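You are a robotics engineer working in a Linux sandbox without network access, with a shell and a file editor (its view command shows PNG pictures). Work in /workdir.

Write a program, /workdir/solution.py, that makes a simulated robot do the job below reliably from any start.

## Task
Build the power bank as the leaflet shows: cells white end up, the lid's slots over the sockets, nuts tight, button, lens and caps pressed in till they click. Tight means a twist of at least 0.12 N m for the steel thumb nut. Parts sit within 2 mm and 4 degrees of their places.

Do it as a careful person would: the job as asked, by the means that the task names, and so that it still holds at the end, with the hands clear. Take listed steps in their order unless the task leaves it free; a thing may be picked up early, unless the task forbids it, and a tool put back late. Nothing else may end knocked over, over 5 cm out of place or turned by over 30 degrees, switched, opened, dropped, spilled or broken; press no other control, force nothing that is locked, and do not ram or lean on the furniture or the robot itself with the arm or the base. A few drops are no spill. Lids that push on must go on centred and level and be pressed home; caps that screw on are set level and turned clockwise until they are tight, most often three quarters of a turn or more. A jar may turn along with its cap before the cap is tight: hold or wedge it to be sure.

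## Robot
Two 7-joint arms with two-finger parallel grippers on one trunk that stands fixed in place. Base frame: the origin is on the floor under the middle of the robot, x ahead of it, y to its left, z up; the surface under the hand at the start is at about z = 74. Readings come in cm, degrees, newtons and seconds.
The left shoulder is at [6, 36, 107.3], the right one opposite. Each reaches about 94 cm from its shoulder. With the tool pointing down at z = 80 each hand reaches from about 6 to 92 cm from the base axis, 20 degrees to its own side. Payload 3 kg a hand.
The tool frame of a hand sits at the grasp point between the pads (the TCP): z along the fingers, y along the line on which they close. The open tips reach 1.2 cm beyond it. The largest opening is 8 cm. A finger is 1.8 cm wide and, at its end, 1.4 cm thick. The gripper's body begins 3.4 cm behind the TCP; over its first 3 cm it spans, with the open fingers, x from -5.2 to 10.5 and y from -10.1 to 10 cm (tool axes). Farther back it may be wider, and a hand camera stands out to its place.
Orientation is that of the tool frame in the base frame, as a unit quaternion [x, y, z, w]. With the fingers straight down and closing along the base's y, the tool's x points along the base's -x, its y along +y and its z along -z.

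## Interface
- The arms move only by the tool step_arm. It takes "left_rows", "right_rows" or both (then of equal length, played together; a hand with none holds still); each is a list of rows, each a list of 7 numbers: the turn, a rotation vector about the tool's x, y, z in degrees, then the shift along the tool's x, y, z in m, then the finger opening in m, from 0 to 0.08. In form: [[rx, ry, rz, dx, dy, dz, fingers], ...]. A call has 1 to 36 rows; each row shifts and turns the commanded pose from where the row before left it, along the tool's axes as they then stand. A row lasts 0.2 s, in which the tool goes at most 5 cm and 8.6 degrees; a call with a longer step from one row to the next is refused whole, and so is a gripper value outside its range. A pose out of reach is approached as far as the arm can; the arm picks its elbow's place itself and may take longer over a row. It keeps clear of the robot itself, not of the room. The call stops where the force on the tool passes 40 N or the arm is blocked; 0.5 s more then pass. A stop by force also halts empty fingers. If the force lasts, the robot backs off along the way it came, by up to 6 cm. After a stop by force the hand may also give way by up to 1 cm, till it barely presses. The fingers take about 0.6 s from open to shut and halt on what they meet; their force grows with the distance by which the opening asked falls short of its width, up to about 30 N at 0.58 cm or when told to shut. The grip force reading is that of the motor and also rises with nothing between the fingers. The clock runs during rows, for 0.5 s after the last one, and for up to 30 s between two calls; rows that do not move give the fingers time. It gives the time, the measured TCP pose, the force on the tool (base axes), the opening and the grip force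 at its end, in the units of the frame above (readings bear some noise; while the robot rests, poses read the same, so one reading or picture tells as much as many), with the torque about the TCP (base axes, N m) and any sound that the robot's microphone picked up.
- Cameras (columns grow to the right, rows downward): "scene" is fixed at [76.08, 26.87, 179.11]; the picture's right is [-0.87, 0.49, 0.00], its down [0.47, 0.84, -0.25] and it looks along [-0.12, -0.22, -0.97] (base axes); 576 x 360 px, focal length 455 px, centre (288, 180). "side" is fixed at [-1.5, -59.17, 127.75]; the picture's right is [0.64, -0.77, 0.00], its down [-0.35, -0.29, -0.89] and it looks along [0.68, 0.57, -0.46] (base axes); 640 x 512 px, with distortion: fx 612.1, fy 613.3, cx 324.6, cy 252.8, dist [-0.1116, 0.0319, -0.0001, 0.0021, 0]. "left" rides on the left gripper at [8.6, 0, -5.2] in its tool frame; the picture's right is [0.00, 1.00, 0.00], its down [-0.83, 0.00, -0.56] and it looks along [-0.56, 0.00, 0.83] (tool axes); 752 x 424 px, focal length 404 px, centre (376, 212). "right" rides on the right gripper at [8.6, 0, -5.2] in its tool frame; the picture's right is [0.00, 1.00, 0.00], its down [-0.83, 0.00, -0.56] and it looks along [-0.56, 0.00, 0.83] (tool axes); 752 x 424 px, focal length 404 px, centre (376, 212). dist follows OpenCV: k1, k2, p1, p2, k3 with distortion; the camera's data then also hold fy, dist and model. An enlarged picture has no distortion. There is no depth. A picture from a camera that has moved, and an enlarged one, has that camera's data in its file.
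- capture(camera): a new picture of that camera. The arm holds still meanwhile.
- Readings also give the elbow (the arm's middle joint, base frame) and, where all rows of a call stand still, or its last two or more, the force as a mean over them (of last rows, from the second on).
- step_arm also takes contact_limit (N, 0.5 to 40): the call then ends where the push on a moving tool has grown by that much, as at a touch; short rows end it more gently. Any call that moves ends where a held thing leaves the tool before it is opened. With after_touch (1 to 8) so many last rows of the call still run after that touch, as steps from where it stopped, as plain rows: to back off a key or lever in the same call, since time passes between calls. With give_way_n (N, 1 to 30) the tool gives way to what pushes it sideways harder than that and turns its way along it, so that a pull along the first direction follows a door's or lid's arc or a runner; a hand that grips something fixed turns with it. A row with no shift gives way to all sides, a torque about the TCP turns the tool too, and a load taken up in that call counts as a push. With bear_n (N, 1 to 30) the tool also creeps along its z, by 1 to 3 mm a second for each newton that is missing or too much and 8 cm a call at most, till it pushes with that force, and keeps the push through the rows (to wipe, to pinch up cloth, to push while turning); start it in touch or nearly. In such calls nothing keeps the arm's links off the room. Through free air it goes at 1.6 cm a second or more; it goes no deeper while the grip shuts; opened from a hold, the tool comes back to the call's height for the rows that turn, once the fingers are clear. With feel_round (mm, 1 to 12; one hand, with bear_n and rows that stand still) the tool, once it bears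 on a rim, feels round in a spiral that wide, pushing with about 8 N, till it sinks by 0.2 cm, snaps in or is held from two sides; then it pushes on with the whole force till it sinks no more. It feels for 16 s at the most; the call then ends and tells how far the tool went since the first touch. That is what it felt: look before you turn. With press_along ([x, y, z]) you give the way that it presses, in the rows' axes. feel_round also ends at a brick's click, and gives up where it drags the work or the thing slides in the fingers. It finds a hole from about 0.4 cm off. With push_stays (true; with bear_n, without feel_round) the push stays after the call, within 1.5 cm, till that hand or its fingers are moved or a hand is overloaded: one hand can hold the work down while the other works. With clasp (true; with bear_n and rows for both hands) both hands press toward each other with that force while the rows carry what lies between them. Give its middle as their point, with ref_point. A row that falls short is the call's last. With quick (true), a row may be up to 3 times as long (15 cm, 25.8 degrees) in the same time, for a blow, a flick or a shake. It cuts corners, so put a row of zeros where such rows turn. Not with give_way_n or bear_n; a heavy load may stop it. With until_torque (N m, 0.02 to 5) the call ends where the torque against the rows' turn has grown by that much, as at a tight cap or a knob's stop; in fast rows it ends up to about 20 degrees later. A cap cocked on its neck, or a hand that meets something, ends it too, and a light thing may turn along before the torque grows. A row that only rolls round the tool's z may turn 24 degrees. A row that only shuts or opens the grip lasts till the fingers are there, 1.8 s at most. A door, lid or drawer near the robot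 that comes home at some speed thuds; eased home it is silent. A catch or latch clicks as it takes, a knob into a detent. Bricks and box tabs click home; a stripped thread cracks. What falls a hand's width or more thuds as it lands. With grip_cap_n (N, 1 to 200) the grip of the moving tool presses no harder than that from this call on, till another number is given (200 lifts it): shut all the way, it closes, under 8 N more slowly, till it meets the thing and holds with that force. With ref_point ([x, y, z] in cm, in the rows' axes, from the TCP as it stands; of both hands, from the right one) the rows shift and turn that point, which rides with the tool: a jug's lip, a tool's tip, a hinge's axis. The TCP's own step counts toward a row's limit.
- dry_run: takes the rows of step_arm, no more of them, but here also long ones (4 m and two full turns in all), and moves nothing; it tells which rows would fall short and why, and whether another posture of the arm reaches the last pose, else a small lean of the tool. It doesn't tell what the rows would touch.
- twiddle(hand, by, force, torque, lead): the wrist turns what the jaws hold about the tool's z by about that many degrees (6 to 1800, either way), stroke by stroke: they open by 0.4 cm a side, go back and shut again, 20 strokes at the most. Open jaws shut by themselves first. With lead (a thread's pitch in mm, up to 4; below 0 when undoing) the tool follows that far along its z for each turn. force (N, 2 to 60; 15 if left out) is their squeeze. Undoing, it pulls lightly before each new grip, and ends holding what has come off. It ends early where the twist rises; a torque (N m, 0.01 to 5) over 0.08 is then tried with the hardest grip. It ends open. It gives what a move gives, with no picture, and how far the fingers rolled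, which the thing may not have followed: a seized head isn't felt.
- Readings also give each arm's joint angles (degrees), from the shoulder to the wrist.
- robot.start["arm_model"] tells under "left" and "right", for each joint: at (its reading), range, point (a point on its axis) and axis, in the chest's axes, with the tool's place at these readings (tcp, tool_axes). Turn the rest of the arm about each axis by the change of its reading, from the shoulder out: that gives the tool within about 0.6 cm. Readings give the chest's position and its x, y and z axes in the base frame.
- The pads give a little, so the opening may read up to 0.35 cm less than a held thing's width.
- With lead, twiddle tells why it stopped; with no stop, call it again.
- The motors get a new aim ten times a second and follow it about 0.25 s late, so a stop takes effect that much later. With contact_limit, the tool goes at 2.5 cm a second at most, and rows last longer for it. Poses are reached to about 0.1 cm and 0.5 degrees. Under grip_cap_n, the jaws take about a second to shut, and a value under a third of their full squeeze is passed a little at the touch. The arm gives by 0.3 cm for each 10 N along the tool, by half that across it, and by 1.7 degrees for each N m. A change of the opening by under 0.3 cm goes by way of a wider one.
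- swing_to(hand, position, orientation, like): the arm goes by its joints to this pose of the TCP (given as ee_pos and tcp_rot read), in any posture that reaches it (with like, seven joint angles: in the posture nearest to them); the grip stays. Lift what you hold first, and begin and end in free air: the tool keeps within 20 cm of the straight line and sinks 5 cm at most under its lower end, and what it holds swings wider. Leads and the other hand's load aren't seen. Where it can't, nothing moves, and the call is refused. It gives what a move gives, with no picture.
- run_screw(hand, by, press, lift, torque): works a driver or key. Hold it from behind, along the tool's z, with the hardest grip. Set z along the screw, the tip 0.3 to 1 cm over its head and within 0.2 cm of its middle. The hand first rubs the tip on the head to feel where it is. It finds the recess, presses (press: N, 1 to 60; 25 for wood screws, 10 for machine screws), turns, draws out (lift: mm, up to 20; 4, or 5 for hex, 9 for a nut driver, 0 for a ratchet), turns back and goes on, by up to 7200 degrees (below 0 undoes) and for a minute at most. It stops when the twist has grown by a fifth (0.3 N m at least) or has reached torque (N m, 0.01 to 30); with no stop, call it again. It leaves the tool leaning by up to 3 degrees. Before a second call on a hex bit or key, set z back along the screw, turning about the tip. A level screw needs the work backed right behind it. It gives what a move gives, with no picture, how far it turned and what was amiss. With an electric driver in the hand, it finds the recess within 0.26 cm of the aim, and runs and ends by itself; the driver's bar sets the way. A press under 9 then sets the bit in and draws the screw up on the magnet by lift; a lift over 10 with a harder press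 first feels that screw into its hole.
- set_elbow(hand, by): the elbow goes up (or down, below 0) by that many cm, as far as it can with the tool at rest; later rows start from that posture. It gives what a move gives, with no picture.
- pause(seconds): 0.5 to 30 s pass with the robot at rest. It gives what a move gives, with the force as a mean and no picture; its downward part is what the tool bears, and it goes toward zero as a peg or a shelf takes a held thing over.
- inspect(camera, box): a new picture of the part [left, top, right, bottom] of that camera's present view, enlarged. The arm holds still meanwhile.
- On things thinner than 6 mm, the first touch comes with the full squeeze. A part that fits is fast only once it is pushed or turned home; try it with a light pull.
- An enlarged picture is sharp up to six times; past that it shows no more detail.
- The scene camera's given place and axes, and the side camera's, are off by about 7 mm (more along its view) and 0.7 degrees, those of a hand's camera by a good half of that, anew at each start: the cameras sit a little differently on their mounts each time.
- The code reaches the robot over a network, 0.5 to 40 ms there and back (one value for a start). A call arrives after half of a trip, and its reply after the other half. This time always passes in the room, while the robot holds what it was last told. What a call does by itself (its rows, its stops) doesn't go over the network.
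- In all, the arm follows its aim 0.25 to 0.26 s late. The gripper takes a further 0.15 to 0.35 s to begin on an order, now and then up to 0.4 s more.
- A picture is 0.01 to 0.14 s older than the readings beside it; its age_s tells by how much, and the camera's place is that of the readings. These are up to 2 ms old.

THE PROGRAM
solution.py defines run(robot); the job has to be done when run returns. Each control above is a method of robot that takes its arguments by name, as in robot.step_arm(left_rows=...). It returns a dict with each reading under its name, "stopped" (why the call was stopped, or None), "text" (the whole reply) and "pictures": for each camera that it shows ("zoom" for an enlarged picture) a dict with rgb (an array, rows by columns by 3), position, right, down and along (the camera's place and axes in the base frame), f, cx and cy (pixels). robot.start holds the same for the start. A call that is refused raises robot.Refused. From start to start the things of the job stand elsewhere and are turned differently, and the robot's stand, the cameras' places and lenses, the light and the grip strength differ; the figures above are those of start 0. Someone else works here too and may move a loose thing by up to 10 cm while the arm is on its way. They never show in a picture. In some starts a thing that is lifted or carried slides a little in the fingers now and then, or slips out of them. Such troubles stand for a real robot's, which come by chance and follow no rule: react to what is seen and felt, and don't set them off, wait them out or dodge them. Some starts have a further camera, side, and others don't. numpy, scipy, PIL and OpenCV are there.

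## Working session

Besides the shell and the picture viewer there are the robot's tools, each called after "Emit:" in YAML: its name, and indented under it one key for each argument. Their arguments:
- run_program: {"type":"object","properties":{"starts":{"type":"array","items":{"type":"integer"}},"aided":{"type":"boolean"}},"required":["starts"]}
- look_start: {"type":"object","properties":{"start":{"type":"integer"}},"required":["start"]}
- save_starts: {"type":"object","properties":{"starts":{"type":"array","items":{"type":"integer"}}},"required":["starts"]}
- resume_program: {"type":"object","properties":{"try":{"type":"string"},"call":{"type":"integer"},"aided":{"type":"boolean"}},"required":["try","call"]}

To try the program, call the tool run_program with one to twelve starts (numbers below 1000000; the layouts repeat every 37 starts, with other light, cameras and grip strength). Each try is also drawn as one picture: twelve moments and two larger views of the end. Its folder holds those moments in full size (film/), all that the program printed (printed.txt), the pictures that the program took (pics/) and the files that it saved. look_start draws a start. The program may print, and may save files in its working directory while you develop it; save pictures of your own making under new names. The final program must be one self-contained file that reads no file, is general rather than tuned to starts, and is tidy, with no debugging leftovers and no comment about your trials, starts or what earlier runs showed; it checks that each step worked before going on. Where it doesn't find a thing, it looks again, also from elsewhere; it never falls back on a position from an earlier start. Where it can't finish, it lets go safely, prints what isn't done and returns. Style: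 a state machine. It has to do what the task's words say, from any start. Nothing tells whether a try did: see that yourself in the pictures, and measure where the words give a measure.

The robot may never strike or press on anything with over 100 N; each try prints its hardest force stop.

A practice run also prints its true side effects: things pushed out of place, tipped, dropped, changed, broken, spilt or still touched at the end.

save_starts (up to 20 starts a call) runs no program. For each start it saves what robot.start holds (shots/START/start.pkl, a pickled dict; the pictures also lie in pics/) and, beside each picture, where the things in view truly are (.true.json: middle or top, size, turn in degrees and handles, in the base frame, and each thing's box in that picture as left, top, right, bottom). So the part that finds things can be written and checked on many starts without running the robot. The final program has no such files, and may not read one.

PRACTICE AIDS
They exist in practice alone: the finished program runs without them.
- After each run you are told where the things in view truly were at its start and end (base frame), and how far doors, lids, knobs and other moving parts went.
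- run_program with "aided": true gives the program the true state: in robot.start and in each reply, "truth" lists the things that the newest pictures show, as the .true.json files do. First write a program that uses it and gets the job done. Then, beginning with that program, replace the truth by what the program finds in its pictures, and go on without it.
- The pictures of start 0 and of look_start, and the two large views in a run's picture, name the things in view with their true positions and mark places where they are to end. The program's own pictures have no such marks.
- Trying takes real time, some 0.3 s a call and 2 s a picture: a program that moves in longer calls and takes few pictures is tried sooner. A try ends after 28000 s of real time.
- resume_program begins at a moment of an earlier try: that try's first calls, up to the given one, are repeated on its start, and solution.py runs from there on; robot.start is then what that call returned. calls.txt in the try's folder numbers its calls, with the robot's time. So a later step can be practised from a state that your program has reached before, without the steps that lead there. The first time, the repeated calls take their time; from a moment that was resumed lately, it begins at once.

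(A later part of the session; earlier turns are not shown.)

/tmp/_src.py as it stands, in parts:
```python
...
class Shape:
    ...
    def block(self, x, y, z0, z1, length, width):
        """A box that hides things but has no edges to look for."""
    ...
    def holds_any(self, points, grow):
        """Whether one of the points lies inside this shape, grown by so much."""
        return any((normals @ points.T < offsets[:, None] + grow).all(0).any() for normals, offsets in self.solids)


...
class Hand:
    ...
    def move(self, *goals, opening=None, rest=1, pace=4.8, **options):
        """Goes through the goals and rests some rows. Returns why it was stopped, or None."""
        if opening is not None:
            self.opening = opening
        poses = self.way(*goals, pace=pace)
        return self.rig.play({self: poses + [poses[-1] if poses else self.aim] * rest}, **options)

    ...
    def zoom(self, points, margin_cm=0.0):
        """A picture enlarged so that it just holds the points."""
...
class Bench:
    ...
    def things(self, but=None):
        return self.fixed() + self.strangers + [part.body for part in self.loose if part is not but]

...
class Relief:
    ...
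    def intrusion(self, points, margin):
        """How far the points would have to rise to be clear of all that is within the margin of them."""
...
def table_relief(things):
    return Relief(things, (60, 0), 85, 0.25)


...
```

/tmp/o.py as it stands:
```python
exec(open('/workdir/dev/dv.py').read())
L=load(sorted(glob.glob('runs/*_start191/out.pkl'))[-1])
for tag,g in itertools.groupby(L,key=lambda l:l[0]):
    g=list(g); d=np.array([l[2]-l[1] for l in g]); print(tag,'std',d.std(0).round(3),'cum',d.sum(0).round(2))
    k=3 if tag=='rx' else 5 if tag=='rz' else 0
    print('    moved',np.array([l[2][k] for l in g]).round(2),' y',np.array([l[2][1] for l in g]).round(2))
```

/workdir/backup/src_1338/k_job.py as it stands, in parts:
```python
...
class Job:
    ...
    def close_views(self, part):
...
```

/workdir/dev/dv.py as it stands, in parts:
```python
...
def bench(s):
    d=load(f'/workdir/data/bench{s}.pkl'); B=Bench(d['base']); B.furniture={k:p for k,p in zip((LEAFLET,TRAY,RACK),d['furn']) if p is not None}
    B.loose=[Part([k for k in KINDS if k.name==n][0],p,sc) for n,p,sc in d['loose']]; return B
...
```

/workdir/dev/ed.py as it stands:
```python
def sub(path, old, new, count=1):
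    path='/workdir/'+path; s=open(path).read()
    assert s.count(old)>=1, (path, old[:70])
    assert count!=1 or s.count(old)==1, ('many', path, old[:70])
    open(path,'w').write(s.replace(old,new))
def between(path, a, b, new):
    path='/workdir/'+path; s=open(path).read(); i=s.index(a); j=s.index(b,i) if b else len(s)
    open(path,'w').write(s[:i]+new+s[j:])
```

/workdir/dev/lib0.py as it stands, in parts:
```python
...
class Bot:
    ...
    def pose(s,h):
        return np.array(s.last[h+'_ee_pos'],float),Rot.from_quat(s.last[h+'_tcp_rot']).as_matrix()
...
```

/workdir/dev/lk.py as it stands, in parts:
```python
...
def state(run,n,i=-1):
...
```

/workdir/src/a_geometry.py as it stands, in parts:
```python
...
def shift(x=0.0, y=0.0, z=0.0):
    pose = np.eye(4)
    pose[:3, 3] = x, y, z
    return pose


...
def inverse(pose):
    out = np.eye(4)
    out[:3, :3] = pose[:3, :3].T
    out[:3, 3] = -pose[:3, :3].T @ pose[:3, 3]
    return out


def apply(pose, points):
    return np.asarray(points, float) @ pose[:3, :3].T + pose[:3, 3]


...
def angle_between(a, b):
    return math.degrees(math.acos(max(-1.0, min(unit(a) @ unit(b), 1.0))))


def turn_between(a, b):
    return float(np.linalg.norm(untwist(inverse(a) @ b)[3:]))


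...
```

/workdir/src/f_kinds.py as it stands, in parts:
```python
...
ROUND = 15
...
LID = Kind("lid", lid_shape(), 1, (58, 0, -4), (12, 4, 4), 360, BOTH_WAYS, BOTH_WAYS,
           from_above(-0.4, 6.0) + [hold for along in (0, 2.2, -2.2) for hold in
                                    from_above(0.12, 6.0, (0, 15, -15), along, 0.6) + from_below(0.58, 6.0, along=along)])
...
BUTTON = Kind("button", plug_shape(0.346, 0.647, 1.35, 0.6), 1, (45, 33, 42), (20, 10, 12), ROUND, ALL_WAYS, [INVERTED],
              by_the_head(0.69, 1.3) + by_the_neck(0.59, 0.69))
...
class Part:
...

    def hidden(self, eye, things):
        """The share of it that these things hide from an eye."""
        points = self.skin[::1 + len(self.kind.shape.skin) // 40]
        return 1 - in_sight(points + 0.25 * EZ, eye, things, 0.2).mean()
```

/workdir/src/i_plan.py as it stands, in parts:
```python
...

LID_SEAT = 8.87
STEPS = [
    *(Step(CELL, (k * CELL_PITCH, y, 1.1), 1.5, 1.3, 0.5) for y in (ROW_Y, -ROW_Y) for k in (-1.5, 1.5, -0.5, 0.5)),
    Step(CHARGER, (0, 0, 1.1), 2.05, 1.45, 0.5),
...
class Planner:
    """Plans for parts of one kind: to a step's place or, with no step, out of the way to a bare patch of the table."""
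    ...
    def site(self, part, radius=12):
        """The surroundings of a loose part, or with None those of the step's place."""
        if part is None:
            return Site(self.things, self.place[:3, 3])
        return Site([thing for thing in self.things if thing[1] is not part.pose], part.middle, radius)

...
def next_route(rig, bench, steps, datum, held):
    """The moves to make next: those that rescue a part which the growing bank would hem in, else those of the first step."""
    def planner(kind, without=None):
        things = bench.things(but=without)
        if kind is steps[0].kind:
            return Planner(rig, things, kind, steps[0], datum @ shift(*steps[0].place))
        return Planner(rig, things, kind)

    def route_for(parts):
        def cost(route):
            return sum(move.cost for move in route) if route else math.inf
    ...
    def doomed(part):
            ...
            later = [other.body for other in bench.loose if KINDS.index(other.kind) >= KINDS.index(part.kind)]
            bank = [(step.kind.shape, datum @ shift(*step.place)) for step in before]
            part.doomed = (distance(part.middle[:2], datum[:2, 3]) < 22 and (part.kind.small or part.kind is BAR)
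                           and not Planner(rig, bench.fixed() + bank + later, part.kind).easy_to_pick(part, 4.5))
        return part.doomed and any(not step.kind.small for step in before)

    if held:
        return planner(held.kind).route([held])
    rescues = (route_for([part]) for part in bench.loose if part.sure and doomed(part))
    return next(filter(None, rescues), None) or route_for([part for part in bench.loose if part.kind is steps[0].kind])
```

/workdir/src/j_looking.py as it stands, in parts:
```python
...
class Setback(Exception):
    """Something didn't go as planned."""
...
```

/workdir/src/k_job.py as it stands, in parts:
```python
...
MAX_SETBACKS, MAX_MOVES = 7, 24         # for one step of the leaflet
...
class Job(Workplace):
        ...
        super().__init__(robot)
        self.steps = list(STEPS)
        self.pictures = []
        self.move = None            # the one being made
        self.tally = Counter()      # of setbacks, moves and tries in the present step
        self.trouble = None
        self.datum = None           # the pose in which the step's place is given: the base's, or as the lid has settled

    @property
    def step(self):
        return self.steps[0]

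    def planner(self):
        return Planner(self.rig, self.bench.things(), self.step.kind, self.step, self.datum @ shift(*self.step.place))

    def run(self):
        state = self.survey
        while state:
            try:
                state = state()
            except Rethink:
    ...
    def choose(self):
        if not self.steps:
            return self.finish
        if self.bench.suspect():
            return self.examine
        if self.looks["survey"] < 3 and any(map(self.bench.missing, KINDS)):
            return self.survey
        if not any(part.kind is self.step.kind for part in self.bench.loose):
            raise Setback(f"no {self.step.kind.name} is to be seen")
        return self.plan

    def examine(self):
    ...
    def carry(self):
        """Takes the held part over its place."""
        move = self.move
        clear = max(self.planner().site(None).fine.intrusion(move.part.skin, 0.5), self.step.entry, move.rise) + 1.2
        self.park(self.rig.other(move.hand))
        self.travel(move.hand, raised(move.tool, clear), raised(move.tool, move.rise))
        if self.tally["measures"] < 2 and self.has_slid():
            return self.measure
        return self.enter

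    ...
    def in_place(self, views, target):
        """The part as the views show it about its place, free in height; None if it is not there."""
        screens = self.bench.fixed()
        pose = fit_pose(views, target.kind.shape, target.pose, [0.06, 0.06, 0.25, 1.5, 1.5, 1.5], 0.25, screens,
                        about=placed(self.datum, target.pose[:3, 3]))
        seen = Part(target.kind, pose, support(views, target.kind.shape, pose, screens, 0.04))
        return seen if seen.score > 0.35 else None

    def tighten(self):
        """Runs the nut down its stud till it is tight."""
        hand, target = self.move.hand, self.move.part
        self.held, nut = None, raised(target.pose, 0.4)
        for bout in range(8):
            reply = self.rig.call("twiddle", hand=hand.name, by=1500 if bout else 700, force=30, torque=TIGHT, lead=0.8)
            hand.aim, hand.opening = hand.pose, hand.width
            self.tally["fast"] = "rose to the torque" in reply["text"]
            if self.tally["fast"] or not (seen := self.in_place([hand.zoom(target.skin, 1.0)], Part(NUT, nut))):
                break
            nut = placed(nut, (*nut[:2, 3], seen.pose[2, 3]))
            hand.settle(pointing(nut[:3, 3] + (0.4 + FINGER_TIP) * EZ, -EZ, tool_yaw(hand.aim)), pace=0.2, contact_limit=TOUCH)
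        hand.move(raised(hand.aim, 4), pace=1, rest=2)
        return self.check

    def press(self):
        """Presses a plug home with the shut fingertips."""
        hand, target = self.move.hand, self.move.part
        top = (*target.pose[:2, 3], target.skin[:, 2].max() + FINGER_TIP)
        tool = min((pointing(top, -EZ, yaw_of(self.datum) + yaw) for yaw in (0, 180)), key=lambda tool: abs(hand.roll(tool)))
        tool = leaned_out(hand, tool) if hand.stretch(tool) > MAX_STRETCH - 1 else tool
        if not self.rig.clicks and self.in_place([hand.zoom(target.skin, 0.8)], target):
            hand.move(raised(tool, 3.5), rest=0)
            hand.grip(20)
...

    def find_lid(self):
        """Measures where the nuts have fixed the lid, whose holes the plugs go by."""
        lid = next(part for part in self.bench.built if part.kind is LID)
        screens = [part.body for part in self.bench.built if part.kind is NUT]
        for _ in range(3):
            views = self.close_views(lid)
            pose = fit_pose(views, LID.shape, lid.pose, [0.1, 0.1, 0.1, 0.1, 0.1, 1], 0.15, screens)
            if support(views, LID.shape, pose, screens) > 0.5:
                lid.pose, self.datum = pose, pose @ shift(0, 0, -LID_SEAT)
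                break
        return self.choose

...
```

```bash
cd /workdir; export OMP_NUM_THREADS=1; sed -n 30,107p src/a_geometry.py; python3 - <<'E'
import sys; sys.path.insert(0,'dev')
from ed import *
sub('src/f_kinds.py','''    def hidden(self, eye, things):
''','''    def sits_at(self, place):
        """Whether it has this pose, or one that is the same by its symmetry, as exactly as the job asks."""
        off = self.middle - apply(place, self.kind.middle)
        askew = angle_between(self.pose[:3, 2], place[:3, 2]) if self.kind.symmetry == ROUND \\
            else min(turn_between(self.pose @ t, place) for t in self.kind.turns)
        return np.abs(off[:2]).max() < 0.17 and -0.17 - 0.13 * self.kind.small < off[2] < 0.17 and askew < 3.5

    def hidden(self, eye, things):
''')
between('src/k_job.py','''        hand, target = self.move.hand, self.move.part

        def rightly_placed''','''    def find_lid''','''        hand, target = self.move.hand, self.move.part
        seen = self.in_place([hand.zoom(target.skin, 0.8)], target)
        if not (seen and seen.sits_at(target.pose)):
            seen = self.in_place(self.close_views(target), target)
        if seen and seen.sits_at(target.pose) and (self.tally["fast"] or not target.kind.small):
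            return self.tick_off(seen)
        self.tally["setbacks"] += 1
        self.trouble = Setback(f"the {target.kind.name} doesn't sit as it should")
        self.bench.loose.append(Part(target.kind, (seen or target).pose, 1.0, leeway=0.5))
        return self.choose if self.tally["setbacks"] <= MAX_SETBACKS else self.give_up

    def tick_off(self, part):
        """Counts the step as done with this part, and returns the next state."""
        self.bench.built.append(part if part.kind is LID else Part(part.kind, self.place))
        self.steps.pop(0)
        self.tally.clear()
        for hand in self.rig.hands:
            hand.barred.clear()
        return self.find_lid if self.steps and self.step.kind is BUTTON else self.choose

''')
sub('src/k_job.py','''    def planner(self):
        return Planner(self.rig, self.bench.things(), self.step.kind, self.step, self.datum @ shift(*self.step.place))

''','''    @property
    def place(self):
        return self.datum @ shift(*self.step.place)

''')
sub('src/k_job.py','''        clear = max(self.planner().site(None).fine.intrusion(move.part.skin, 0.5), self.step.entry, move.rise) + 1.2
''','''        clear = max(table_relief(self.bench.things()).intrusion(move.part.skin, 0.5), self.step.entry, move.rise) + 1.2
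''')
sub('src/k_job.py','''        if not any(part.kind is self.step.kind for part in self.bench.loose):
            raise Setback(f"no {self.step.kind.name} is to be seen")
        return self.plan
''','''        wanted = [part for part in self.bench.loose if part.kind is self.step.kind]
        if not wanted:
            raise Setback(f"no {self.step.kind.name} is to be seen")
        for part in wanted:
            if part.sits_at(self.place) and not part.kind.small:        # it has fallen into its place
                self.bench.loose.remove(part)
                return self.tick_off(part)
        return self.plan
''')
sub('src/i_plan.py','''    """The moves to make next: those that rescue a part which the growing bank would hem in, else those of the first step."""
''','''    """The moves to make next: those of the first step, unless a part lies on the bank or would be hemmed in by it."""
''')
sub('src/i_plan.py','''    rescues = (route_for([part]) for part in bench.loose if part.sure and doomed(part))
''','''    on_bank = [part for part in bench.loose if BANK_ROOM.holds_any(apply(inverse(datum), part.skin), 0)]
    rescues = (route_for([part]) for part in itertools.chain(on_bank, filter(doomed, bench.loose)))
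''')
sub('src/i_plan.py','''LID_SEAT = 8.87
''','''LID_SEAT = 8.87
BANK_ROOM = Shape().block(0, 0, 0, 12, 9.8, 6.2)
''')
E
grep -n "planner()" src/k_job.py dev/*.py | head; cat dev/mk; cat dev/o.py; cat dev/mock.py | head -60
```

```text
    pose = np.eye(4)
    pose[:3, 3] = x, y, z
    return pose


def turn(axis, degrees):
    pose = np.eye(4)
    pose[:3, :3] = cv2.Rodrigues(unit(axis) * math.radians(degrees))[0]
    return pose


def twist(six):
    """The pose made of a shift (three numbers) and a rotation vector (three more)."""
    pose = shift(*six[:3])
    pose[:3, :3] = cv2.Rodrigues(np.radians(np.asarray(six[3:], float)))[0]
    return pose


def untwist(pose):
    return np.r_[pose[:3, 3], Rotation.from_matrix(pose[:3, :3]).as_rotvec(degrees=True)]


def inverse(pose):
    out = np.eye(4)
    out[:3, :3] = pose[:3, :3].T
    out[:3, 3] = -pose[:3, :3].T @ pose[:3, 3]
    return out


def apply(pose, points):
    return np.asarray(points, float) @ pose[:3, :3].T + pose[:3, 3]


def frame(origin, z, x):
    """The pose at origin whose z axis is z and whose x axis is as near to x as can be."""
    z = unit(z)
    x = unit(np.asarray(x, float) - z * np.dot(x, z))
    pose = shift(*origin)
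    pose[:3, :3] = np.array([x, np.cross(z, x), z]).T
    return pose


def placed(pose, origin):
    out = pose.copy()
    out[:3, 3] = origin
    return out


def raised(pose, by):
    return shift(0, 0, by) @ pose


def at_least(pose, height):
    return raised(pose, max(0.0, height - pose[2, 3]))


def flat(x, y, z, yaw):
    return shift(x, y, z) @ turn(EZ, yaw)


def yaw_of(pose):
    return math.degrees(math.atan2(pose[1, 0], pose[0, 0]))


def angle_between(a, b):
    return math.degrees(math.acos(max(-1.0, min(unit(a) @ unit(b), 1.0))))


def turn_between(a, b):
    return float(np.linalg.norm(untwist(inverse(a) @ b)[3:]))


def wrap(degrees, period=360.0):
    return (degrees + period / 2) % period - period / 2


def distance(a, b):
    return math.dist(a, b)
#!/bin/bash
cd /workdir; cat src/*.py dev/xl.py "$@" > solution.py; python3 -m py_compile solution.py && wc -l solution.py
SKIP=True; MAX_SETBACKS=5
C=('carry',)
DROPS={}
exec(open('/workdir/dev/dv.py').read())
class Mock:
    class Refused(Exception): pass
    def __init__(s):
        s.P={'left':pointing((42,40,108)),'right':pointing((42,-40,108))}; s.W={'left':8.,'right':8.}; s.t=0; s.calls=0; s.pics=0; s.job=None; s.worst=[]
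        s.start=s.reply(); s.start['pictures']={h:s.pic() for h in s.P}
    def pic(s): return dict(f=403.7,cx=376,cy=212,rgb=np.zeros((424,752,3),np.uint8))
    def reply(s,stopped=None,text=''):
        r=dict(stopped=stopped,text=text,time_s=s.t)
        for h,p in s.P.items(): r.update({h+'_ee_pos':p[:3,3].tolist(),h+'_tcp_rot':Rotation.from_matrix(p[:3,:3]).as_quat().tolist(),h+'_width':s.W[h],h+'_ft_force':[0,0,0],h+'_ft_torque':[0,0,0],h+'_gripper_force':0,h+'_joint angles':[0,20,0,0,0,0,0]})
        return r
    def step_arm(s,**k):
        s.calls+=1; n=0; J=s.job; text=''
        for h in s.P:
            rows=k.get(h+'_rows',[]); hand=getattr(J.rig,h); assert len(rows)<=36
            rel=table_relief([t for t in J.bench.things(but=J.move.part if J.move else None)]) if rows else None
            tt=0
            for r in rows:
                d=np.linalg.norm(r[3:6])*100; a=np.linalg.norm(r[:3]); assert d<=5 and a<=8.6,(d,a)
                s.P[h]=s.P[h]@twist([*(np.array(r[3:6])*100),*r[:3]]); tt+=max(.2,d/2.5 if 'contact_limit' in k else 0)
                i=rel.intrusion(body_points(hand,s.P[h]),0)
                if i>0: s.worst.append((J.now,'body',round(float(i),2)))
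                if not hand.reaches(s.P[h]) and hand.stretch(s.P[h])>71.8: s.worst.append((J.now,'reach',round(hand.stretch(s.P[h]),1)))
                o=J.rig.other(hand); dd=np.linalg.norm(body_points(hand,s.P[h])[::9,None]-body_points(o,s.P[o.name])[::9],axis=2).min()
                if dd<2: s.worst.append((J.now,'hands',round(float(dd),1)))
            if rows:
                w=rows[-1][6]*100
                if w>0: s.W[h]=w
                elif J.now in('pick','hand_over') and hand is J.move.hand: s.W[h]=J.move.result.hold.width-.05
                elif not(J.held and J.held.hand is hand): s.W[h]=0.
                n=max(n,tt)
        s.t+=n+.5
        if J.now=='press' and k.get('contact_limit',0)>=3: return s.reply(None,'heard: snap')
        return s.reply()
    def twiddle(s,**k): s.calls+=1; s.t+=k['by']/15; s.tw=getattr(s,'tw',0)+1; s.W[k['hand']]=2.6; return s.reply(None,'rose to the torque' if s.tw%3==0 else '')
    def swing_to(s,hand,position,orientation,like):
        s.calls+=1; s.t+=4; s.sw=getattr(s,'sw',0)+1; s.P[hand]=shift(*position); s.P[hand][:3,:3]=Rotation.from_quat(orientation).as_matrix(); return s.reply()
    def dry_run(s,**k): s.calls+=1; return dict(text='every row is in reach')
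    def capture(s,camera): s.pics+=1; return dict(pictures={camera:s.pic()})
    def inspect(s,camera,box): s.pics+=1; return dict(pictures={'zoom':s.pic()})
    def pause(s,seconds): s.t+=seconds; return s.reply()
fit_pose=lambda views,shape,pose,*a,**k: pose
support=lambda *a,**k:.9
edge_hits=lambda *a,**k: np.full(50,.9)
fit_part=lambda views,kind,guess,*a,**k: Part(kind,guess,.9,10)
colour_match=lambda *a,**k:1.
Bench.identify=lambda B,views,s: Part(s.kind,s.pose,.9,10)
View.balance=lambda *a:None
def go(s,verbose):
    global M
    M=Mock(); J=M.job=Job(M); J.bench=bench(s); J.datum=J.bench.base
    for p in J.bench.loose: p.sure=p.kind not in(BAR,NUT,BUTTON,LENS,CAP)
    J.looks['survey']=5; state=J.choose; T=time.process_time(); spent=Counter()
    while state:
        J.now=state.__name__; t=M.t; c=M.calls; p=M.pics; kn=J.step.kind.name if J.steps else ''
        try: nxt=state()
        except Setback as e: print('  SETBACK',kn,e); J.steps.pop(0); J.held=None; nxt=J.choose
        spent[J.now]+=M.t-t
        if verbose and M.calls>c: print(f'{kn:14s}{J.now:10s} {M.t-t:5.1f}s calls {M.calls-c} pics {M.pics-p}')
        state=nxt
```

```bash
cd /workdir; export OMP_NUM_THREADS=1; python3 - <<'E'
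import sys; sys.path.insert(0,'dev')
from ed import *
between('src/f_kinds.py','''        askew = angle_between(self.pose[:3, 2]''','''    def hidden(''','''        pose = min((self.pose @ t for t in self.kind.turns), key=lambda pose: turn_between(pose, place))
        return (np.abs(off[:2]).max() < 0.17 and -0.17 - 0.13 * self.kind.small < off[2] < 0.17
                and angle_between(pose[:3, 2], place[:3, 2]) < 3.5 and turn_between(pose, place) < 9)

''')
E
tail -8 dev/mock.py; timeout 200 python3 dev/mock.py 187 | tail -3; dev/mk dev/dbg.py dev/o.py
```

```text
        J.now=state.__name__; t=M.t; c=M.calls; p=M.pics; kn=J.step.kind.name if J.steps else ''
        try: nxt=state()
        except Setback as e: print('  SETBACK',kn,e); J.steps.pop(0); J.held=None; nxt=J.choose
        spent[J.now]+=M.t-t
        if verbose and M.calls>c: print(f'{kn:14s}{J.now:10s} {M.t-t:5.1f}s calls {M.calls-c} pics {M.pics-p}')
        state=nxt
    print(s,f't {M.t:.0f} calls {M.calls} pics {M.pics} cpu {time.process_time()-T:.0f}',{k:round(v) for k,v in spent.items() if v},'swings',M.sw,Counter((a,b) for a,b,c in M.worst),max([c for a,b,c in M.worst if b=='body']+[0]),flush=True)
for s in sys.argv[1:]: go(abs(int(s)),int(s)<0)
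The power bank is built.
187 t 1372 calls 536 pics 101 cpu 40 {'examine': 116, 'pick': 332, 'put_down': 27, 'carry': 83, 'enter': 174, 'drag': 34, 'tighten': 503, 'find_lid': 5, 'hand_over': 58, 'press': 35, 'finish': 6} swings 36 Counter({('enter', 'body'): 5, ('examine', 'hands'): 3}) 0.02
2729 solution.py
```

Emit:
run_program:
  starts: [297,298,299,301,302,303,304]
  aided: true

```text
start 297: the program ran to its end; ended at 1335 s after 648 calls; force stops 8, the hardest at 46 N; side effects: pb nut1 is still touched; picture: runs/044_start297/film.png
truly, at the start (base frame, cm): lithium cell middle [45.3, 18.7, 77.2], turned -35.0 degrees; lithium cell middle [60.6, 20.2, 77.6], turned -43.0 degrees; lithium cell middle [54.8, 18.1, 77.2], turned -36.0 degrees; lithium cell middle [51.4, 7.6, 77.2], turned -117.0 degrees; lithium cell middle [72.0, 23.8, 77.2], turned -160.0 degrees; lithium cell middle [65.4, 20.2, 77.6], turned 145.0 degrees; lithium cell middle [61.2, 3.7, 77.2], turned 47.0 degrees; lithium cell middle [78.4, 0.8, 77.2], turned 165.0 degrees; upright charging board middle [75.1, -23.6, 77.4], turned -91.0 degrees; contact bar middle [58.7, -10.0, 74.4], turned -125.0 degrees; contact bar middle [44.7, -42.0, 74.4], turned 37.0 degrees; socket board middle [66.4, -23.4, 76.7], turned -91.0 degrees; aluminium sleeve middle [82.0, 28.1, 77.9], turned 96.0 degrees; power bank lid middle [73.1, -37.6, 76.5], turned -91.0 degrees; steel thumb nut middle [65.3, -33.5, 76.0], turned -53.0 degrees; steel thumb nut middle [71.8, -20.9, 76.0], turned -58.0 degrees
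truly, at the end (base frame, cm): lithium cell middle [53.2, -5.8, 77.8], turned -61.0 degrees; lithium cell middle [50.1, -3.5, 77.8], turned -64.0 degrees; lithium cell middle [53.4, -3.7, 77.8], turned -41.0 degrees; lithium cell middle [53.0, -7.9, 77.8], turned 180.0 degrees; lithium cell middle [50.3, -1.3, 77.8], turned -108.0 degrees; lithium cell middle [49.7, -7.6, 77.8], turned -173.0 degrees; lithium cell middle [53.6, -1.7, 77.8], turned 74.0 degrees; lithium cell middle [49.9, -5.5, 77.8], turned 116.0 degrees; upright charging board middle [51.6, -4.6, 77.5], turned -95.0 degrees; contact bar middle [50.0, -4.5, 80.9], turned -95.0 degrees; contact bar middle [53.3, -4.8, 80.9], turned 85.0 degrees; socket board middle [51.7, -4.6, 81.8], turned -95.0 degrees; aluminium sleeve middle [51.7, -4.6, 78.4], turned 85.0 degrees; power bank lid middle [51.7, -4.6, 82.7], turned -95.0 degrees; steel thumb nut middle [65.3, -33.5, 76.0], turned -54.0 degrees; steel thumb nut middle [52.0, -0.9, 83.7], turned -99.0 degrees
Stopped because the left hand was stopped on its way: stopped in row 8 (left hand): the force on the tool passed its limit at 40 N (the readings are from after the stop); the commanded pose is now the measured one. Not put in: 2 x nut, 1 x button, 1 x lens, 2 x cap.
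1335s calls 648 cpu 67 MB 375; #627 the left hand was stopped on its way: stopped in row 11 (left hand): the fo; #630 the left hand was stopped on its way: stopped in row 6 (left hand): the for; #633 the left hand was stopped on its way: stopped in row 6 (left hand): the for; #636 the left hand was stopped on its way: stopped in row 8 (left hand): the for; #639 the left hand was stopped on its way: stopped in row 8 (left hand): the for; #642 the left hand was stopped on its way: stopped in row 7 (left hand): the for; #645 the left hand was stopped on its way: stopped in row 8 (left hand): the for; #648 the left hand was stopped on its way: stopped in row 8 (left hand): the for

start 298: the program ran to its end; ended at 1473 s after 831 calls; force stops 0; side effects: none; picture: runs/044_start298/film.png
truly, at the start (base frame, cm): lithium cell middle [47.6, 21.2, 77.2], turned 70.0 degrees; lithium cell middle [60.6, 15.2, 77.6], turned -43.0 degrees; lithium cell middle [60.6, 10.8, 77.6], turned 4.0 degrees; lithium cell middle [46.2, -6.9, 77.2], turned -160.0 degrees; lithium cell middle [85.9, 17.1, 77.2], turned -92.0 degrees; lithium cell middle [65.4, 15.2, 77.6], turned 145.0 degrees; lithium cell middle [65.4, 10.8, 77.6], turned -168.0 degrees; lithium cell middle [78.1, -2.8, 77.2], turned 39.0 degrees; upright charging board middle [76.2, -27.0, 77.4], turned -90.0 degrees; contact bar middle [94.3, -37.8, 74.4], turned 104.0 degrees; contact bar middle [71.4, -49.8, 74.4], turned -176.0 degrees; socket board middle [67.5, -27.0, 76.7], turned -90.0 degrees; aluminium sleeve middle [75.2, 10.0, 77.9], turned -50.0 degrees; power bank lid middle [74.5, -41.0, 76.5], turned -90.0 degrees; steel thumb nut middle [72.7, -22.8, 76.0], turned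 36.0 degrees; steel thumb nut middle [60.3, -15.6, 74.6], turned 140.0 degrees
truly, at the end (base frame, cm): lithium cell middle [70.7, -6.8, 78.3], turned -36.0 degrees; lithium cell middle [70.7, -11.1, 78.3], turned -13.0 degrees; lithium cell middle [70.7, -9.0, 78.3], turned 34.0 degrees; lithium cell middle [70.7, -13.1, 78.3], turned 169.0 degrees; lithium cell middle [67.3, -11.0, 78.3], turned -149.0 degrees; lithium cell middle [67.4, -6.9, 78.3], turned -155.0 degrees; lithium cell middle [67.4, -9.0, 78.3], turned 176.0 degrees; lithium cell middle [67.3, -13.2, 78.3], turned -21.0 degrees; upright charging board middle [69.0, -10.0, 78.1], turned -90.0 degrees; contact bar middle [67.4, -10.0, 81.4], turned 90.0 degrees; contact bar middle [70.7, -10.0, 81.4], turned -90.0 degrees; socket board middle [69.0, -10.0, 82.4], turned -90.0 degrees; aluminium sleeve middle [69.0, -10.0, 79.0], turned -91.0 degrees; power bank lid middle [69.0, -10.0, 83.2], turned -90.0 degrees; steel thumb nut middle [69.0, -6.2, 84.2], turned 21.0 degrees; steel thumb nut middle [69.0, -13.8, 84.2], turned 121.0 degrees
The power bank is built.
1473s calls 831 cpu 88 MB 454

start 299: the program ran to its end; ended at 1274 s after 725 calls; force stops 0; side effects: none; picture: runs/044_start299/film.png
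truly, at the start (base frame, cm): lithium cell middle [48.5, 29.0, 77.2], turned -32.0 degrees; lithium cell middle [50.5, 17.2, 77.6], turned -62.0 degrees; lithium cell middle [49.1, 13.0, 77.6], turned -15.0 degrees; lithium cell middle [47.6, 8.9, 77.6], turned 32.0 degrees; lithium cell middle [80.7, 16.0, 77.2], turned 12.0 degrees; lithium cell middle [81.0, 23.4, 77.2], turned 158.0 degrees; lithium cell middle [53.6, 11.4, 77.6], turned 173.0 degrees; lithium cell middle [62.4, 3.8, 77.2], turned 83.0 degrees; upright charging board middle [76.2, -22.0, 77.4], turned -90.0 degrees; contact bar middle [50.9, -26.1, 74.4], turned -124.0 degrees; contact bar middle [43.1, -40.0, 74.4], turned 78.0 degrees; socket board middle [67.5, -22.0, 76.7], turned -90.0 degrees; aluminium sleeve middle [79.7, -6.5, 77.9], turned -116.0 degrees; power bank lid middle [74.5, -36.0, 76.5], turned -90.0 degrees; steel thumb nut middle [61.2, -27.4, 76.0], turned 114.0 degrees; steel thumb nut middle [43.4, -31.6, 74.6], turned -12.0 degrees
truly, at the end (base frame, cm): lithium cell middle [70.6, -8.1, 78.3], turned -91.0 degrees; lithium cell middle [70.7, -6.0, 78.3], turned -74.0 degrees; lithium cell middle [67.4, -8.1, 78.3], turned -115.0 degrees; lithium cell middle [67.4, -3.9, 78.3], turned 36.0 degrees; lithium cell middle [67.4, -1.8, 78.3], turned -93.0 degrees; lithium cell middle [70.6, -3.9, 78.3], turned 126.0 degrees; lithium cell middle [67.4, -6.0, 78.3], turned 164.0 degrees; lithium cell middle [70.7, -1.8, 78.3], turned 113.0 degrees; upright charging board middle [69.1, -5.0, 78.1], turned -90.0 degrees; contact bar middle [70.7, -4.9, 81.4], turned -91.0 degrees; contact bar middle [67.4, -5.0, 81.4], turned 90.0 degrees; socket board middle [69.0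, -5.0, 82.4], turned -90.0 degrees; aluminium sleeve middle [69.0, -5.0, 79.0], turned -90.0 degrees; power bank lid middle [69.0, -4.9, 83.2], turned -90.0 degrees; steel thumb nut middle [69.0, -8.8, 84.2], turned 83.0 degrees; steel thumb nut middle [69.0, -1.2, 84.2], turned -16.0 degrees
The power bank is built.
1274s calls 725 cpu 56 MB 368

start 301: the program ran to its end; ended at 1503 s after 897 calls; force stops 0; side effects: none; picture: runs/044_start301/film.png
truly, at the start (base frame, cm): lithium cell middle [72.6, 26.4, 77.2], turned 162.0 degrees; lithium cell middle [70.5, 11.8, 77.6], turned -41.0 degrees; lithium cell middle [70.7, 7.4, 77.6], turned 6.0 degrees; lithium cell middle [64.3, -1.9, 77.2], turned 29.0 degrees; lithium cell middle [68.6, 26.3, 77.2], turned 166.0 degrees; lithium cell middle [75.3, 11.9, 77.6], turned 147.0 degrees; lithium cell middle [82.6, 10.5, 77.2], turned -42.0 degrees; lithium cell middle [87.2, 8.8, 77.2], turned 125.0 degrees; upright charging board middle [86.2, -27.0, 77.4], turned -90.0 degrees; contact bar middle [50.1, -32.3, 74.4], turned -109.0 degrees; contact bar middle [87.9, -56.0, 74.4], turned -39.0 degrees; socket board middle [77.5, -27.0, 76.7], turned -90.0 degrees; aluminium sleeve middle [85.4, 23.0, 77.9], turned -148.0 degrees; power bank lid middle [84.5, -41.0, 76.5], turned -90.0 degrees; steel thumb nut middle [79.0, -36.4, 76.0], turned 63.0 degrees; steel thumb nut middle [57.2, -37.5, 74.6], turned -6.0 degrees
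truly, at the end (base frame, cm): lithium cell middle [80.7, -11.0, 78.3], turned 131.0 degrees; lithium cell middle [80.7, -8.9, 78.3], turned 1.0 degrees; lithium cell middle [80.6, -13.2, 78.3], turned -27.0 degrees; lithium cell middle [80.7, -6.8, 78.3], turned -61.0 degrees; lithium cell middle [77.4, -6.9, 78.3], turned -135.0 degrees; lithium cell middle [77.4, -13.2, 78.3], turned 115.0 degrees; lithium cell middle [77.4, -8.9, 78.3], turned -132.0 degrees; lithium cell middle [77.4, -11.1, 78.3], turned 78.0 degrees; upright charging board middle [79.0, -10.0, 78.1], turned -90.0 degrees; contact bar middle [80.6, -10.0, 81.4], turned -90.0 degrees; contact bar middle [77.4, -10.0, 81.4], turned 90.0 degrees; socket board middle [79.0, -10.0, 82.4], turned -90.0 degrees; aluminium sleeve middle [79.0, -10.0, 79.0], turned 90.0 degrees; power bank lid middle [79.0, -10.0, 83.2], turned -90.0 degrees; steel thumb nut middle [79.0, -6.2, 84.2], turned 40.0 degrees; steel thumb nut middle [79.0, -13.8, 84.2], turned -25.0 degrees
The power bank is built.
1503s calls 897 cpu 75 MB 407; #560 the lid is not where it was seen; #630 the nut is not where it was seen

start 302: the program ran to its end; ended at 1822 s after 1132 calls; force stops 0; side effects: none; picture: runs/044_start302/film.png
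truly, at the start (base frame, cm): lithium cell middle [54.2, 39.9, 77.2], turned 47.0 degrees; lithium cell middle [50.9, 20.4, 77.2], turned -127.0 degrees; lithium cell middle [60.6, 25.8, 77.6], turned 4.0 degrees; lithium cell middle [54.2, 11.4, 77.2], turned 11.0 degrees; lithium cell middle [65.4, 34.6, 77.6], turned 98.0 degrees; lithium cell middle [70.8, 34.1, 77.2], turned 61.0 degrees; lithium cell middle [65.4, 25.8, 77.6], turned -168.0 degrees; lithium cell middle [63.4, 6.0, 77.2], turned 120.0 degrees; upright charging board middle [76.2, -12.0, 77.4], turned -90.0 degrees; contact bar middle [71.4, -4.0, 74.6], turned -173.0 degrees; contact bar middle [43.7, -24.1, 74.4], turned -102.0 degrees; socket board middle [67.5, -12.0, 76.7], turned -90.0 degrees; aluminium sleeve middle [78.1, 19.2, 77.9], turned 54.0 degrees; power bank lid middle [74.5, -26.0, 76.5], turned -90.0 degrees; steel thumb nut middle [58.7, 9.3, 74.6], turned -35.0 degrees; steel thumb nut middle [50.0, -8.6, 74.6], turned -23.0 degrees
truly, at the end (base frame, cm): lithium cell middle [70.7, 6.0, 78.3], turned 8.0 degrees; lithium cell middle [67.3, 4.0, 78.3], turned -42.0 degrees; lithium cell middle [67.3, 1.8, 78.3], turned 48.0 degrees; lithium cell middle [70.6, 1.8, 78.3], turned -50.0 degrees; lithium cell middle [67.4, 8.1, 78.3], turned 160.0 degrees; lithium cell middle [70.7, 8.1, 78.3], turned 55.0 degrees; lithium cell middle [67.3, 6.1, 78.3], turned 174.0 degrees; lithium cell middle [70.6, 3.9, 78.3], turned 58.0 degrees; upright charging board middle [69.0, 5.0, 78.1], turned -90.0 degrees; contact bar middle [67.3, 5.0, 81.4], turned -91.0 degrees; contact bar middle [70.6, 4.9, 81.4], turned -91.0 degrees; socket board middle [69.0, 5.0, 82.4], turned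 -91.0 degrees; aluminium sleeve middle [69.0, 5.0, 79.0], turned 89.0 degrees; power bank lid middle [69.0, 5.0, 83.2], turned -91.0 degrees; steel thumb nut middle [69.0, 1.2, 84.2], turned -99.0 degrees; steel thumb nut middle [69.1, 8.8, 84.2], turned -39.0 degrees
The power bank is built.
1822s calls 1132 cpu 103 MB 404; #333 the left hand was stopped on its way: stopped in row 5 (left hand): the hel; #604 the left hand didn't get hold of the contact bar; #947 the right hand was stopped on its way: stopped in row 12 (right hand): the

start 303: the program ran to its end; ended at 1388 s after 809 calls; force stops 0; side effects: none; picture: runs/044_start303/film.png
truly, at the start (base frame, cm): lithium cell middle [47.2, 30.7, 77.2], turned -20.0 degrees; lithium cell middle [60.4, 31.5, 77.6], turned -38.0 degrees; lithium cell middle [60.8, 27.2, 77.6], turned 9.0 degrees; lithium cell middle [61.2, 22.8, 77.6], turned 56.0 degrees; lithium cell middle [79.4, 38.3, 77.2], turned -98.0 degrees; lithium cell middle [65.2, 32.0, 77.6], turned 150.0 degrees; lithium cell middle [65.6, 27.6, 77.6], turned -163.0 degrees; lithium cell middle [67.3, 17.3, 77.2], turned 64.0 degrees; upright charging board middle [76.2, -12.0, 77.4], turned -90.0 degrees; contact bar middle [56.0, 6.7, 74.4], turned 172.0 degrees; contact bar middle [89.6, -28.0, 74.4], turned -103.0 degrees; socket board middle [67.5, -12.0, 76.7], turned -90.0 degrees; aluminium sleeve middle [76.0, 20.5, 77.9], turned 1.0 degrees; power bank lid middle [74.5, -26.0, 76.5], turned -90.0 degrees; steel thumb nut middle [78.5, -4.6, 74.6], turned 75.0 degrees; steel thumb nut middle [47.2, 1.1, 74.6], turned -35.0 degrees
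truly, at the end (base frame, cm): lithium cell middle [70.7, 1.8, 78.3], turned 26.0 degrees; lithium cell middle [67.4, 1.8, 78.3], turned 2.0 degrees; lithium cell middle [70.7, 3.9, 78.3], turned -25.0 degrees; lithium cell middle [67.4, 8.1, 78.3], turned 111.0 degrees; lithium cell middle [70.6, 8.2, 78.3], turned -83.0 degrees; lithium cell middle [67.4, 3.9, 78.3], turned 130.0 degrees; lithium cell middle [67.4, 6.1, 78.3], turned 178.0 degrees; lithium cell middle [70.6, 6.0, 78.3], turned 20.0 degrees; upright charging board middle [69.0, 5.0, 78.1], turned -90.0 degrees; contact bar middle [70.7, 5.0, 81.4], turned 90.0 degrees; contact bar middle [67.4, 5.0, 81.4], turned -90.0 degrees; socket board middle [69.0, 5.0, 82.4], turned -90.0 degrees; aluminium sleeve middle [69.0, 5.0, 79.0], turned -90.0 degrees; power bank lid middle [69.0, 5.0, 83.2], turned -90.0 degrees; steel thumb nut middle [69.0, 1.2, 84.2], turned 36.0 degrees; steel thumb nut middle [69.0, 8.8, 84.2], turned -57.0 degrees
The power bank is built.
1388s calls 809 cpu 63 MB 383

start 304: the program ran to its end; ended at 1527 s after 894 calls; force stops 0; side effects: none; picture: runs/044_start304/film.png
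truly, at the start (base frame, cm): lithium cell middle [48.9, 23.8, 77.2], turned -89.0 degrees; lithium cell middle [60.3, 17.5, 77.6], turned -46.0 degrees; lithium cell middle [60.1, 13.1, 77.6], turned 1.0 degrees; lithium cell middle [59.9, 8.7, 77.6], turned 48.0 degrees; lithium cell middle [59.3, 31.1, 77.2], turned 171.0 degrees; lithium cell middle [65.1, 17.3, 77.6], turned 142.0 degrees; lithium cell middle [64.9, 12.9, 77.6], turned -171.0 degrees; lithium cell middle [72.0, 12.2, 77.2], turned 40.0 degrees; upright charging board middle [76.2, -22.0, 77.4], turned -90.0 degrees; contact bar middle [48.0, -37.7, 74.4], turned -68.0 degrees; contact bar middle [48.4, -15.9, 74.4], turned 116.0 degrees; socket board middle [67.5, -22.0, 76.7], turned -90.0 degrees; aluminium sleeve middle [80.1, -4.3, 77.9], turned -63.0 degrees; power bank lid middle [74.5, -36.0, 76.5], turned -90.0 degrees; steel thumb nut middle [58.4, -6.5, 74.6], turned -106.0 degrees; steel thumb nut middle [68.4, -51.1, 74.6], turned -53.0 degrees
truly, at the end (base frame, cm): lithium cell middle [70.6, -1.8, 78.3], turned -75.0 degrees; lithium cell middle [67.4, -3.9, 78.3], turned -56.0 degrees; lithium cell middle [67.3, -8.2, 78.3], turned -56.0 degrees; lithium cell middle [70.6, -8.2, 78.3], turned -10.0 degrees; lithium cell middle [70.6, -3.9, 78.3], turned 124.0 degrees; lithium cell middle [67.3, -1.8, 78.3], turned -154.0 degrees; lithium cell middle [67.3, -6.0, 78.3], turned 178.0 degrees; lithium cell middle [70.6, -6.0, 78.3], turned 11.0 degrees; upright charging board middle [69.0, -5.0, 78.1], turned -90.0 degrees; contact bar middle [67.3, -5.0, 81.4], turned -90.0 degrees; contact bar middle [70.6, -5.0, 81.4], turned 90.0 degrees; socket board middle [69.0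, -5.0, 82.4], turned -90.0 degrees; aluminium sleeve middle [69.0, -4.9, 79.0], turned -90.0 degrees; power bank lid middle [69.0, -5.0, 83.2], turned -90.0 degrees; steel thumb nut middle [69.0, -8.8, 84.2], turned -98.0 degrees; steel thumb nut middle [69.0, -1.2, 84.2], turned -42.0 degrees
The power bank is built.
1526s calls 894 cpu 69 MB 386; #610 the nut didn't come along: stopped in row 4 (right hand): the held thing le
```

```bash
cd /workdir; W=330 dev/lg 044_start297 596 631
```

```text
 look#596 place nut score 0.98 moved [0.04 0.04 -0.01 -0.16 0.03 -0. ]
 #597 1202s step R3 68.92,-1.21,11.18 err[-0.08 -0.01 0.05] F[-0. -0.1 -0.2] w2.82 q40,46,-14,84,12,51,107 cl4.0 
 #598 1203s step R2 68.94,-1.34,11.05 err[-0.06 -0.14 -0.08] F[-0.3 0. -0.6] w2.82 q40,46,-14,84,12,51,107 cl4.0 
 #599 1204s step R2 69.00,-1.19,11.17 err[0. 0.01 0.04] F[-0.4 0.4 0.1] w2.82 q40,46,-14,84,12,52,107 cl4.0 
 #600 1264s twid R0 69.00,-1.23,11.13 err[0. -0.03 0. ] F[0.1 0. -0.1] w2.79 q22,46,9,84,-8,52,-5 {'by': 1500, 'force': 30, 'torque': 0.2, 'lead': 0.8} fingers rolled: 599.0 | strokes: 6
 look#601 place nut score 0.97 moved [0.04 -0.02 0.03 -0.24 0.1 -0. ]
 #602 1265s step R3 69.00,-1.23,11.13 err[0. -0.03 -0.02] F[0.2 0.1 -0.4] w2.79 q22,46,9,84,-8,52,-5 cl4.0 
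 #603 1267s step R6 69.00,-1.22,15.13 err[0. -0.02 -0.02] F[-0.2 -0.1 0.2] w2.79 q21,42,10,84,-8,55,-5 
== #603 1267s cpu48 check nut(14)
 look#604 place nut score 0.95 moved [0.05 -0.01 -0.05 -0.07 0.12 0. ]
== #604 1267s cpu49 choose nut(14)
== #604 1267s cpu49 examine nut(14)
 #606 1270s step R7 66.77,-5.76,24.24 err[0.14 -0.07 -0.03] F[-0.3 -0.4 -0.1] w7.99 q14,28,15,93,-8,60,-30 
 #609 1273s step R16 73.47,-3.61,24.26 err[-0.05 0.02 -0.01] F[-0.1 -0.2 -0.1] w7.99 q8,45,27,68,-20,71,-116 
 identify 2 views nut@[69.1 -1.2 84.2] s1.00 -> nut+z@[69. -1.2 84.2] 0.98 col 0.81
 look#610 examine nut score 0.98 moved [-0.01 0.02 0. 0.06 -0.08 -14.95]
== #610 1273s cpu51 choose nut(14)
== #610 1273s cpu51 plan nut(14)
 route ('nut', '+z', ([69.04, -1.2 , 84.19])) pickLt0y-75o3.20^0.00c14.0 > put_downLt0y-90o3.20^0.00c5.0
== #610 1273s cpu66 pick nut(14)
 #611 1294s swin R0 41.96,-48.06,34.02 err[-31.56 -44.43 9.75] F[-0.6 0.2 0.3] w7.99 q-18,-30,-1,147,0,63,-18 
 #613 1295s step R5 41.98,-48.05,34.02 err[-0.02 -0.05 0.02] F[-0.1 -0.1 -0. ] w7.99 q-18,-30,-1,147,0,63,-18 
 #614 1297s swin L0 60.76,13.82,23.67 err[18.76 -34.18 -10.33] F[0.5 -0.9 0.7] w6.89 q22,13,1,116,0,51,-29 
 #616 1300s step L8 69.15,-0.97,15.26 err[0.11 0.23 -0.04] F[0.2 -0.5 -0.2] w3.18 q26,44,6,80,-5,56,-42 
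 look#617 hover nut score 0.98 moved [0.01 -0. 0.01 -0.01 -0.02 -0.02]
 #618 1301s step L3 69.17,-1.05,15.23 err[0.12 0.15 -0.08] F[0. -0.1 -0.1] w3.18 q26,44,6,80,-5,56,-42 
 #619 1302s step L2 69.01,-1.20,15.35 err[-0.04 0. 0.04] F[-0.4 0.1 -0.5] w3.18 q26,44,6,80,-5,56,-42 
 #620 1304s step L7 68.93,-1.26,11.92 err[-0.12 -0.06 0.11] F[-0.5 0.3 -0.1] w3.18 q26,47,6,80,-5,53,-41 cl4.0 
 #621 1305s step L5 68.94,-1.24,11.42 err[-0.11 -0.04 0.11] F[-0. -0.2 0.1] w3.18 q26,47,6,80,-6,53,-41 cl4.0 
 #622 1306s step L2 69.02,-1.22,11.31 err[-0.03 -0.02 -0. ] F[0.6 0.3 0.2] w3.18 q26,48,6,80,-6,53,-41 cl4.0 
 #623 1307s step L1 69.04,-1.21,11.32 err[-0.01 -0.01 0.01] F[0.6 0.6 0. ] w1.7 q26,48,6,80,-6,53,-42 {'grip_cap_n': 25.0} 
 #624 1308s step L3 69.08,-1.27,12.81 err[0.03 -0.07 -0. ] F[-0.5 -0.3 -6. ] w1.68 q26,46,6,80,-6,54,-42 
 #625 1310s step L2 69.07,-1.21,15.23 err[0.02 -0.01 -0.08] F[0.2 -0.3 -6.4] w1.68 q26,44,6,80,-5,56,-42 
== #625 1310s cpu66 plan nut(14)
 route ('nut', '+z', ([52. , -1. , 74.65])) put_downLt0y-90o3.20^0.00c5.0
== #625 1310s cpu66 put_down nut(14)
 #627 1312s step L13 52.24,-1.55,10.31 err[0.24 -0.55 5.53] F[-0.4 0.5 -2.9] w1.68 q29,28,10,118,-8,35,-46 stops so far: 1, the hardest at 43 N | @row 11: the force on the tool passed its limit at 43 N (the readings are from after the stop)
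!! SETBACK the left hand was stopped on its way: @row 11: the force on the tool passed its limit at 43 N (the readings are from after the stop)
== #627 1312s cpu66 recover nut(14)
 #628 1314s step L4 52.27,-1.68,14.42 err[0.03 -0.13 -0.08] F[0.4 0. -6.8] w1.68 q29,23,11,117,-7,40,-46 stops so far: 1, the hardest at 43 N
== #628 1314s cpu66 plan nut(14)
 route ('nut', '+z', ([52. , -1. , 74.65])) put_downLt0y-90o3.20^0.00c5.0
== #628 1314s cpu66 put_down nut(14)
 #630 1315s step L7 52.61,-1.36,10.29 err[0.61 -0.36 5.51] F[-0.7 0.6 -1.4] w1.68 q28,28,10,117,-8,35,-46 stops so far: 2, the hardest at 46 N | @row 6: the force on the tool passed its limit at 46 N (the readings are from after the stop)
!! SETBACK the left hand was stopped on its way: @row 6: the force on the tool passed its limit at 46 N (the readings are from after the stop)
== #630 1315s cpu66 recover nut(14)
 #631 1317s step L4 52.77,-1.32,14.45 err[0.16 0.04 -0.05] F[-0.1 -0.3 -6.1] w1.68 q28,23,11,117,-7,40,-47 stops so far: 2, the hardest at 46 N
== #631 1317s cpu66 plan nut(14)
 route ('nut', '+z', ([52. , -1. , 74.65])) put_downLt0y-90o3.20^0.00c5.0
== #631 1317s cpu66 put_down nut(14)
```

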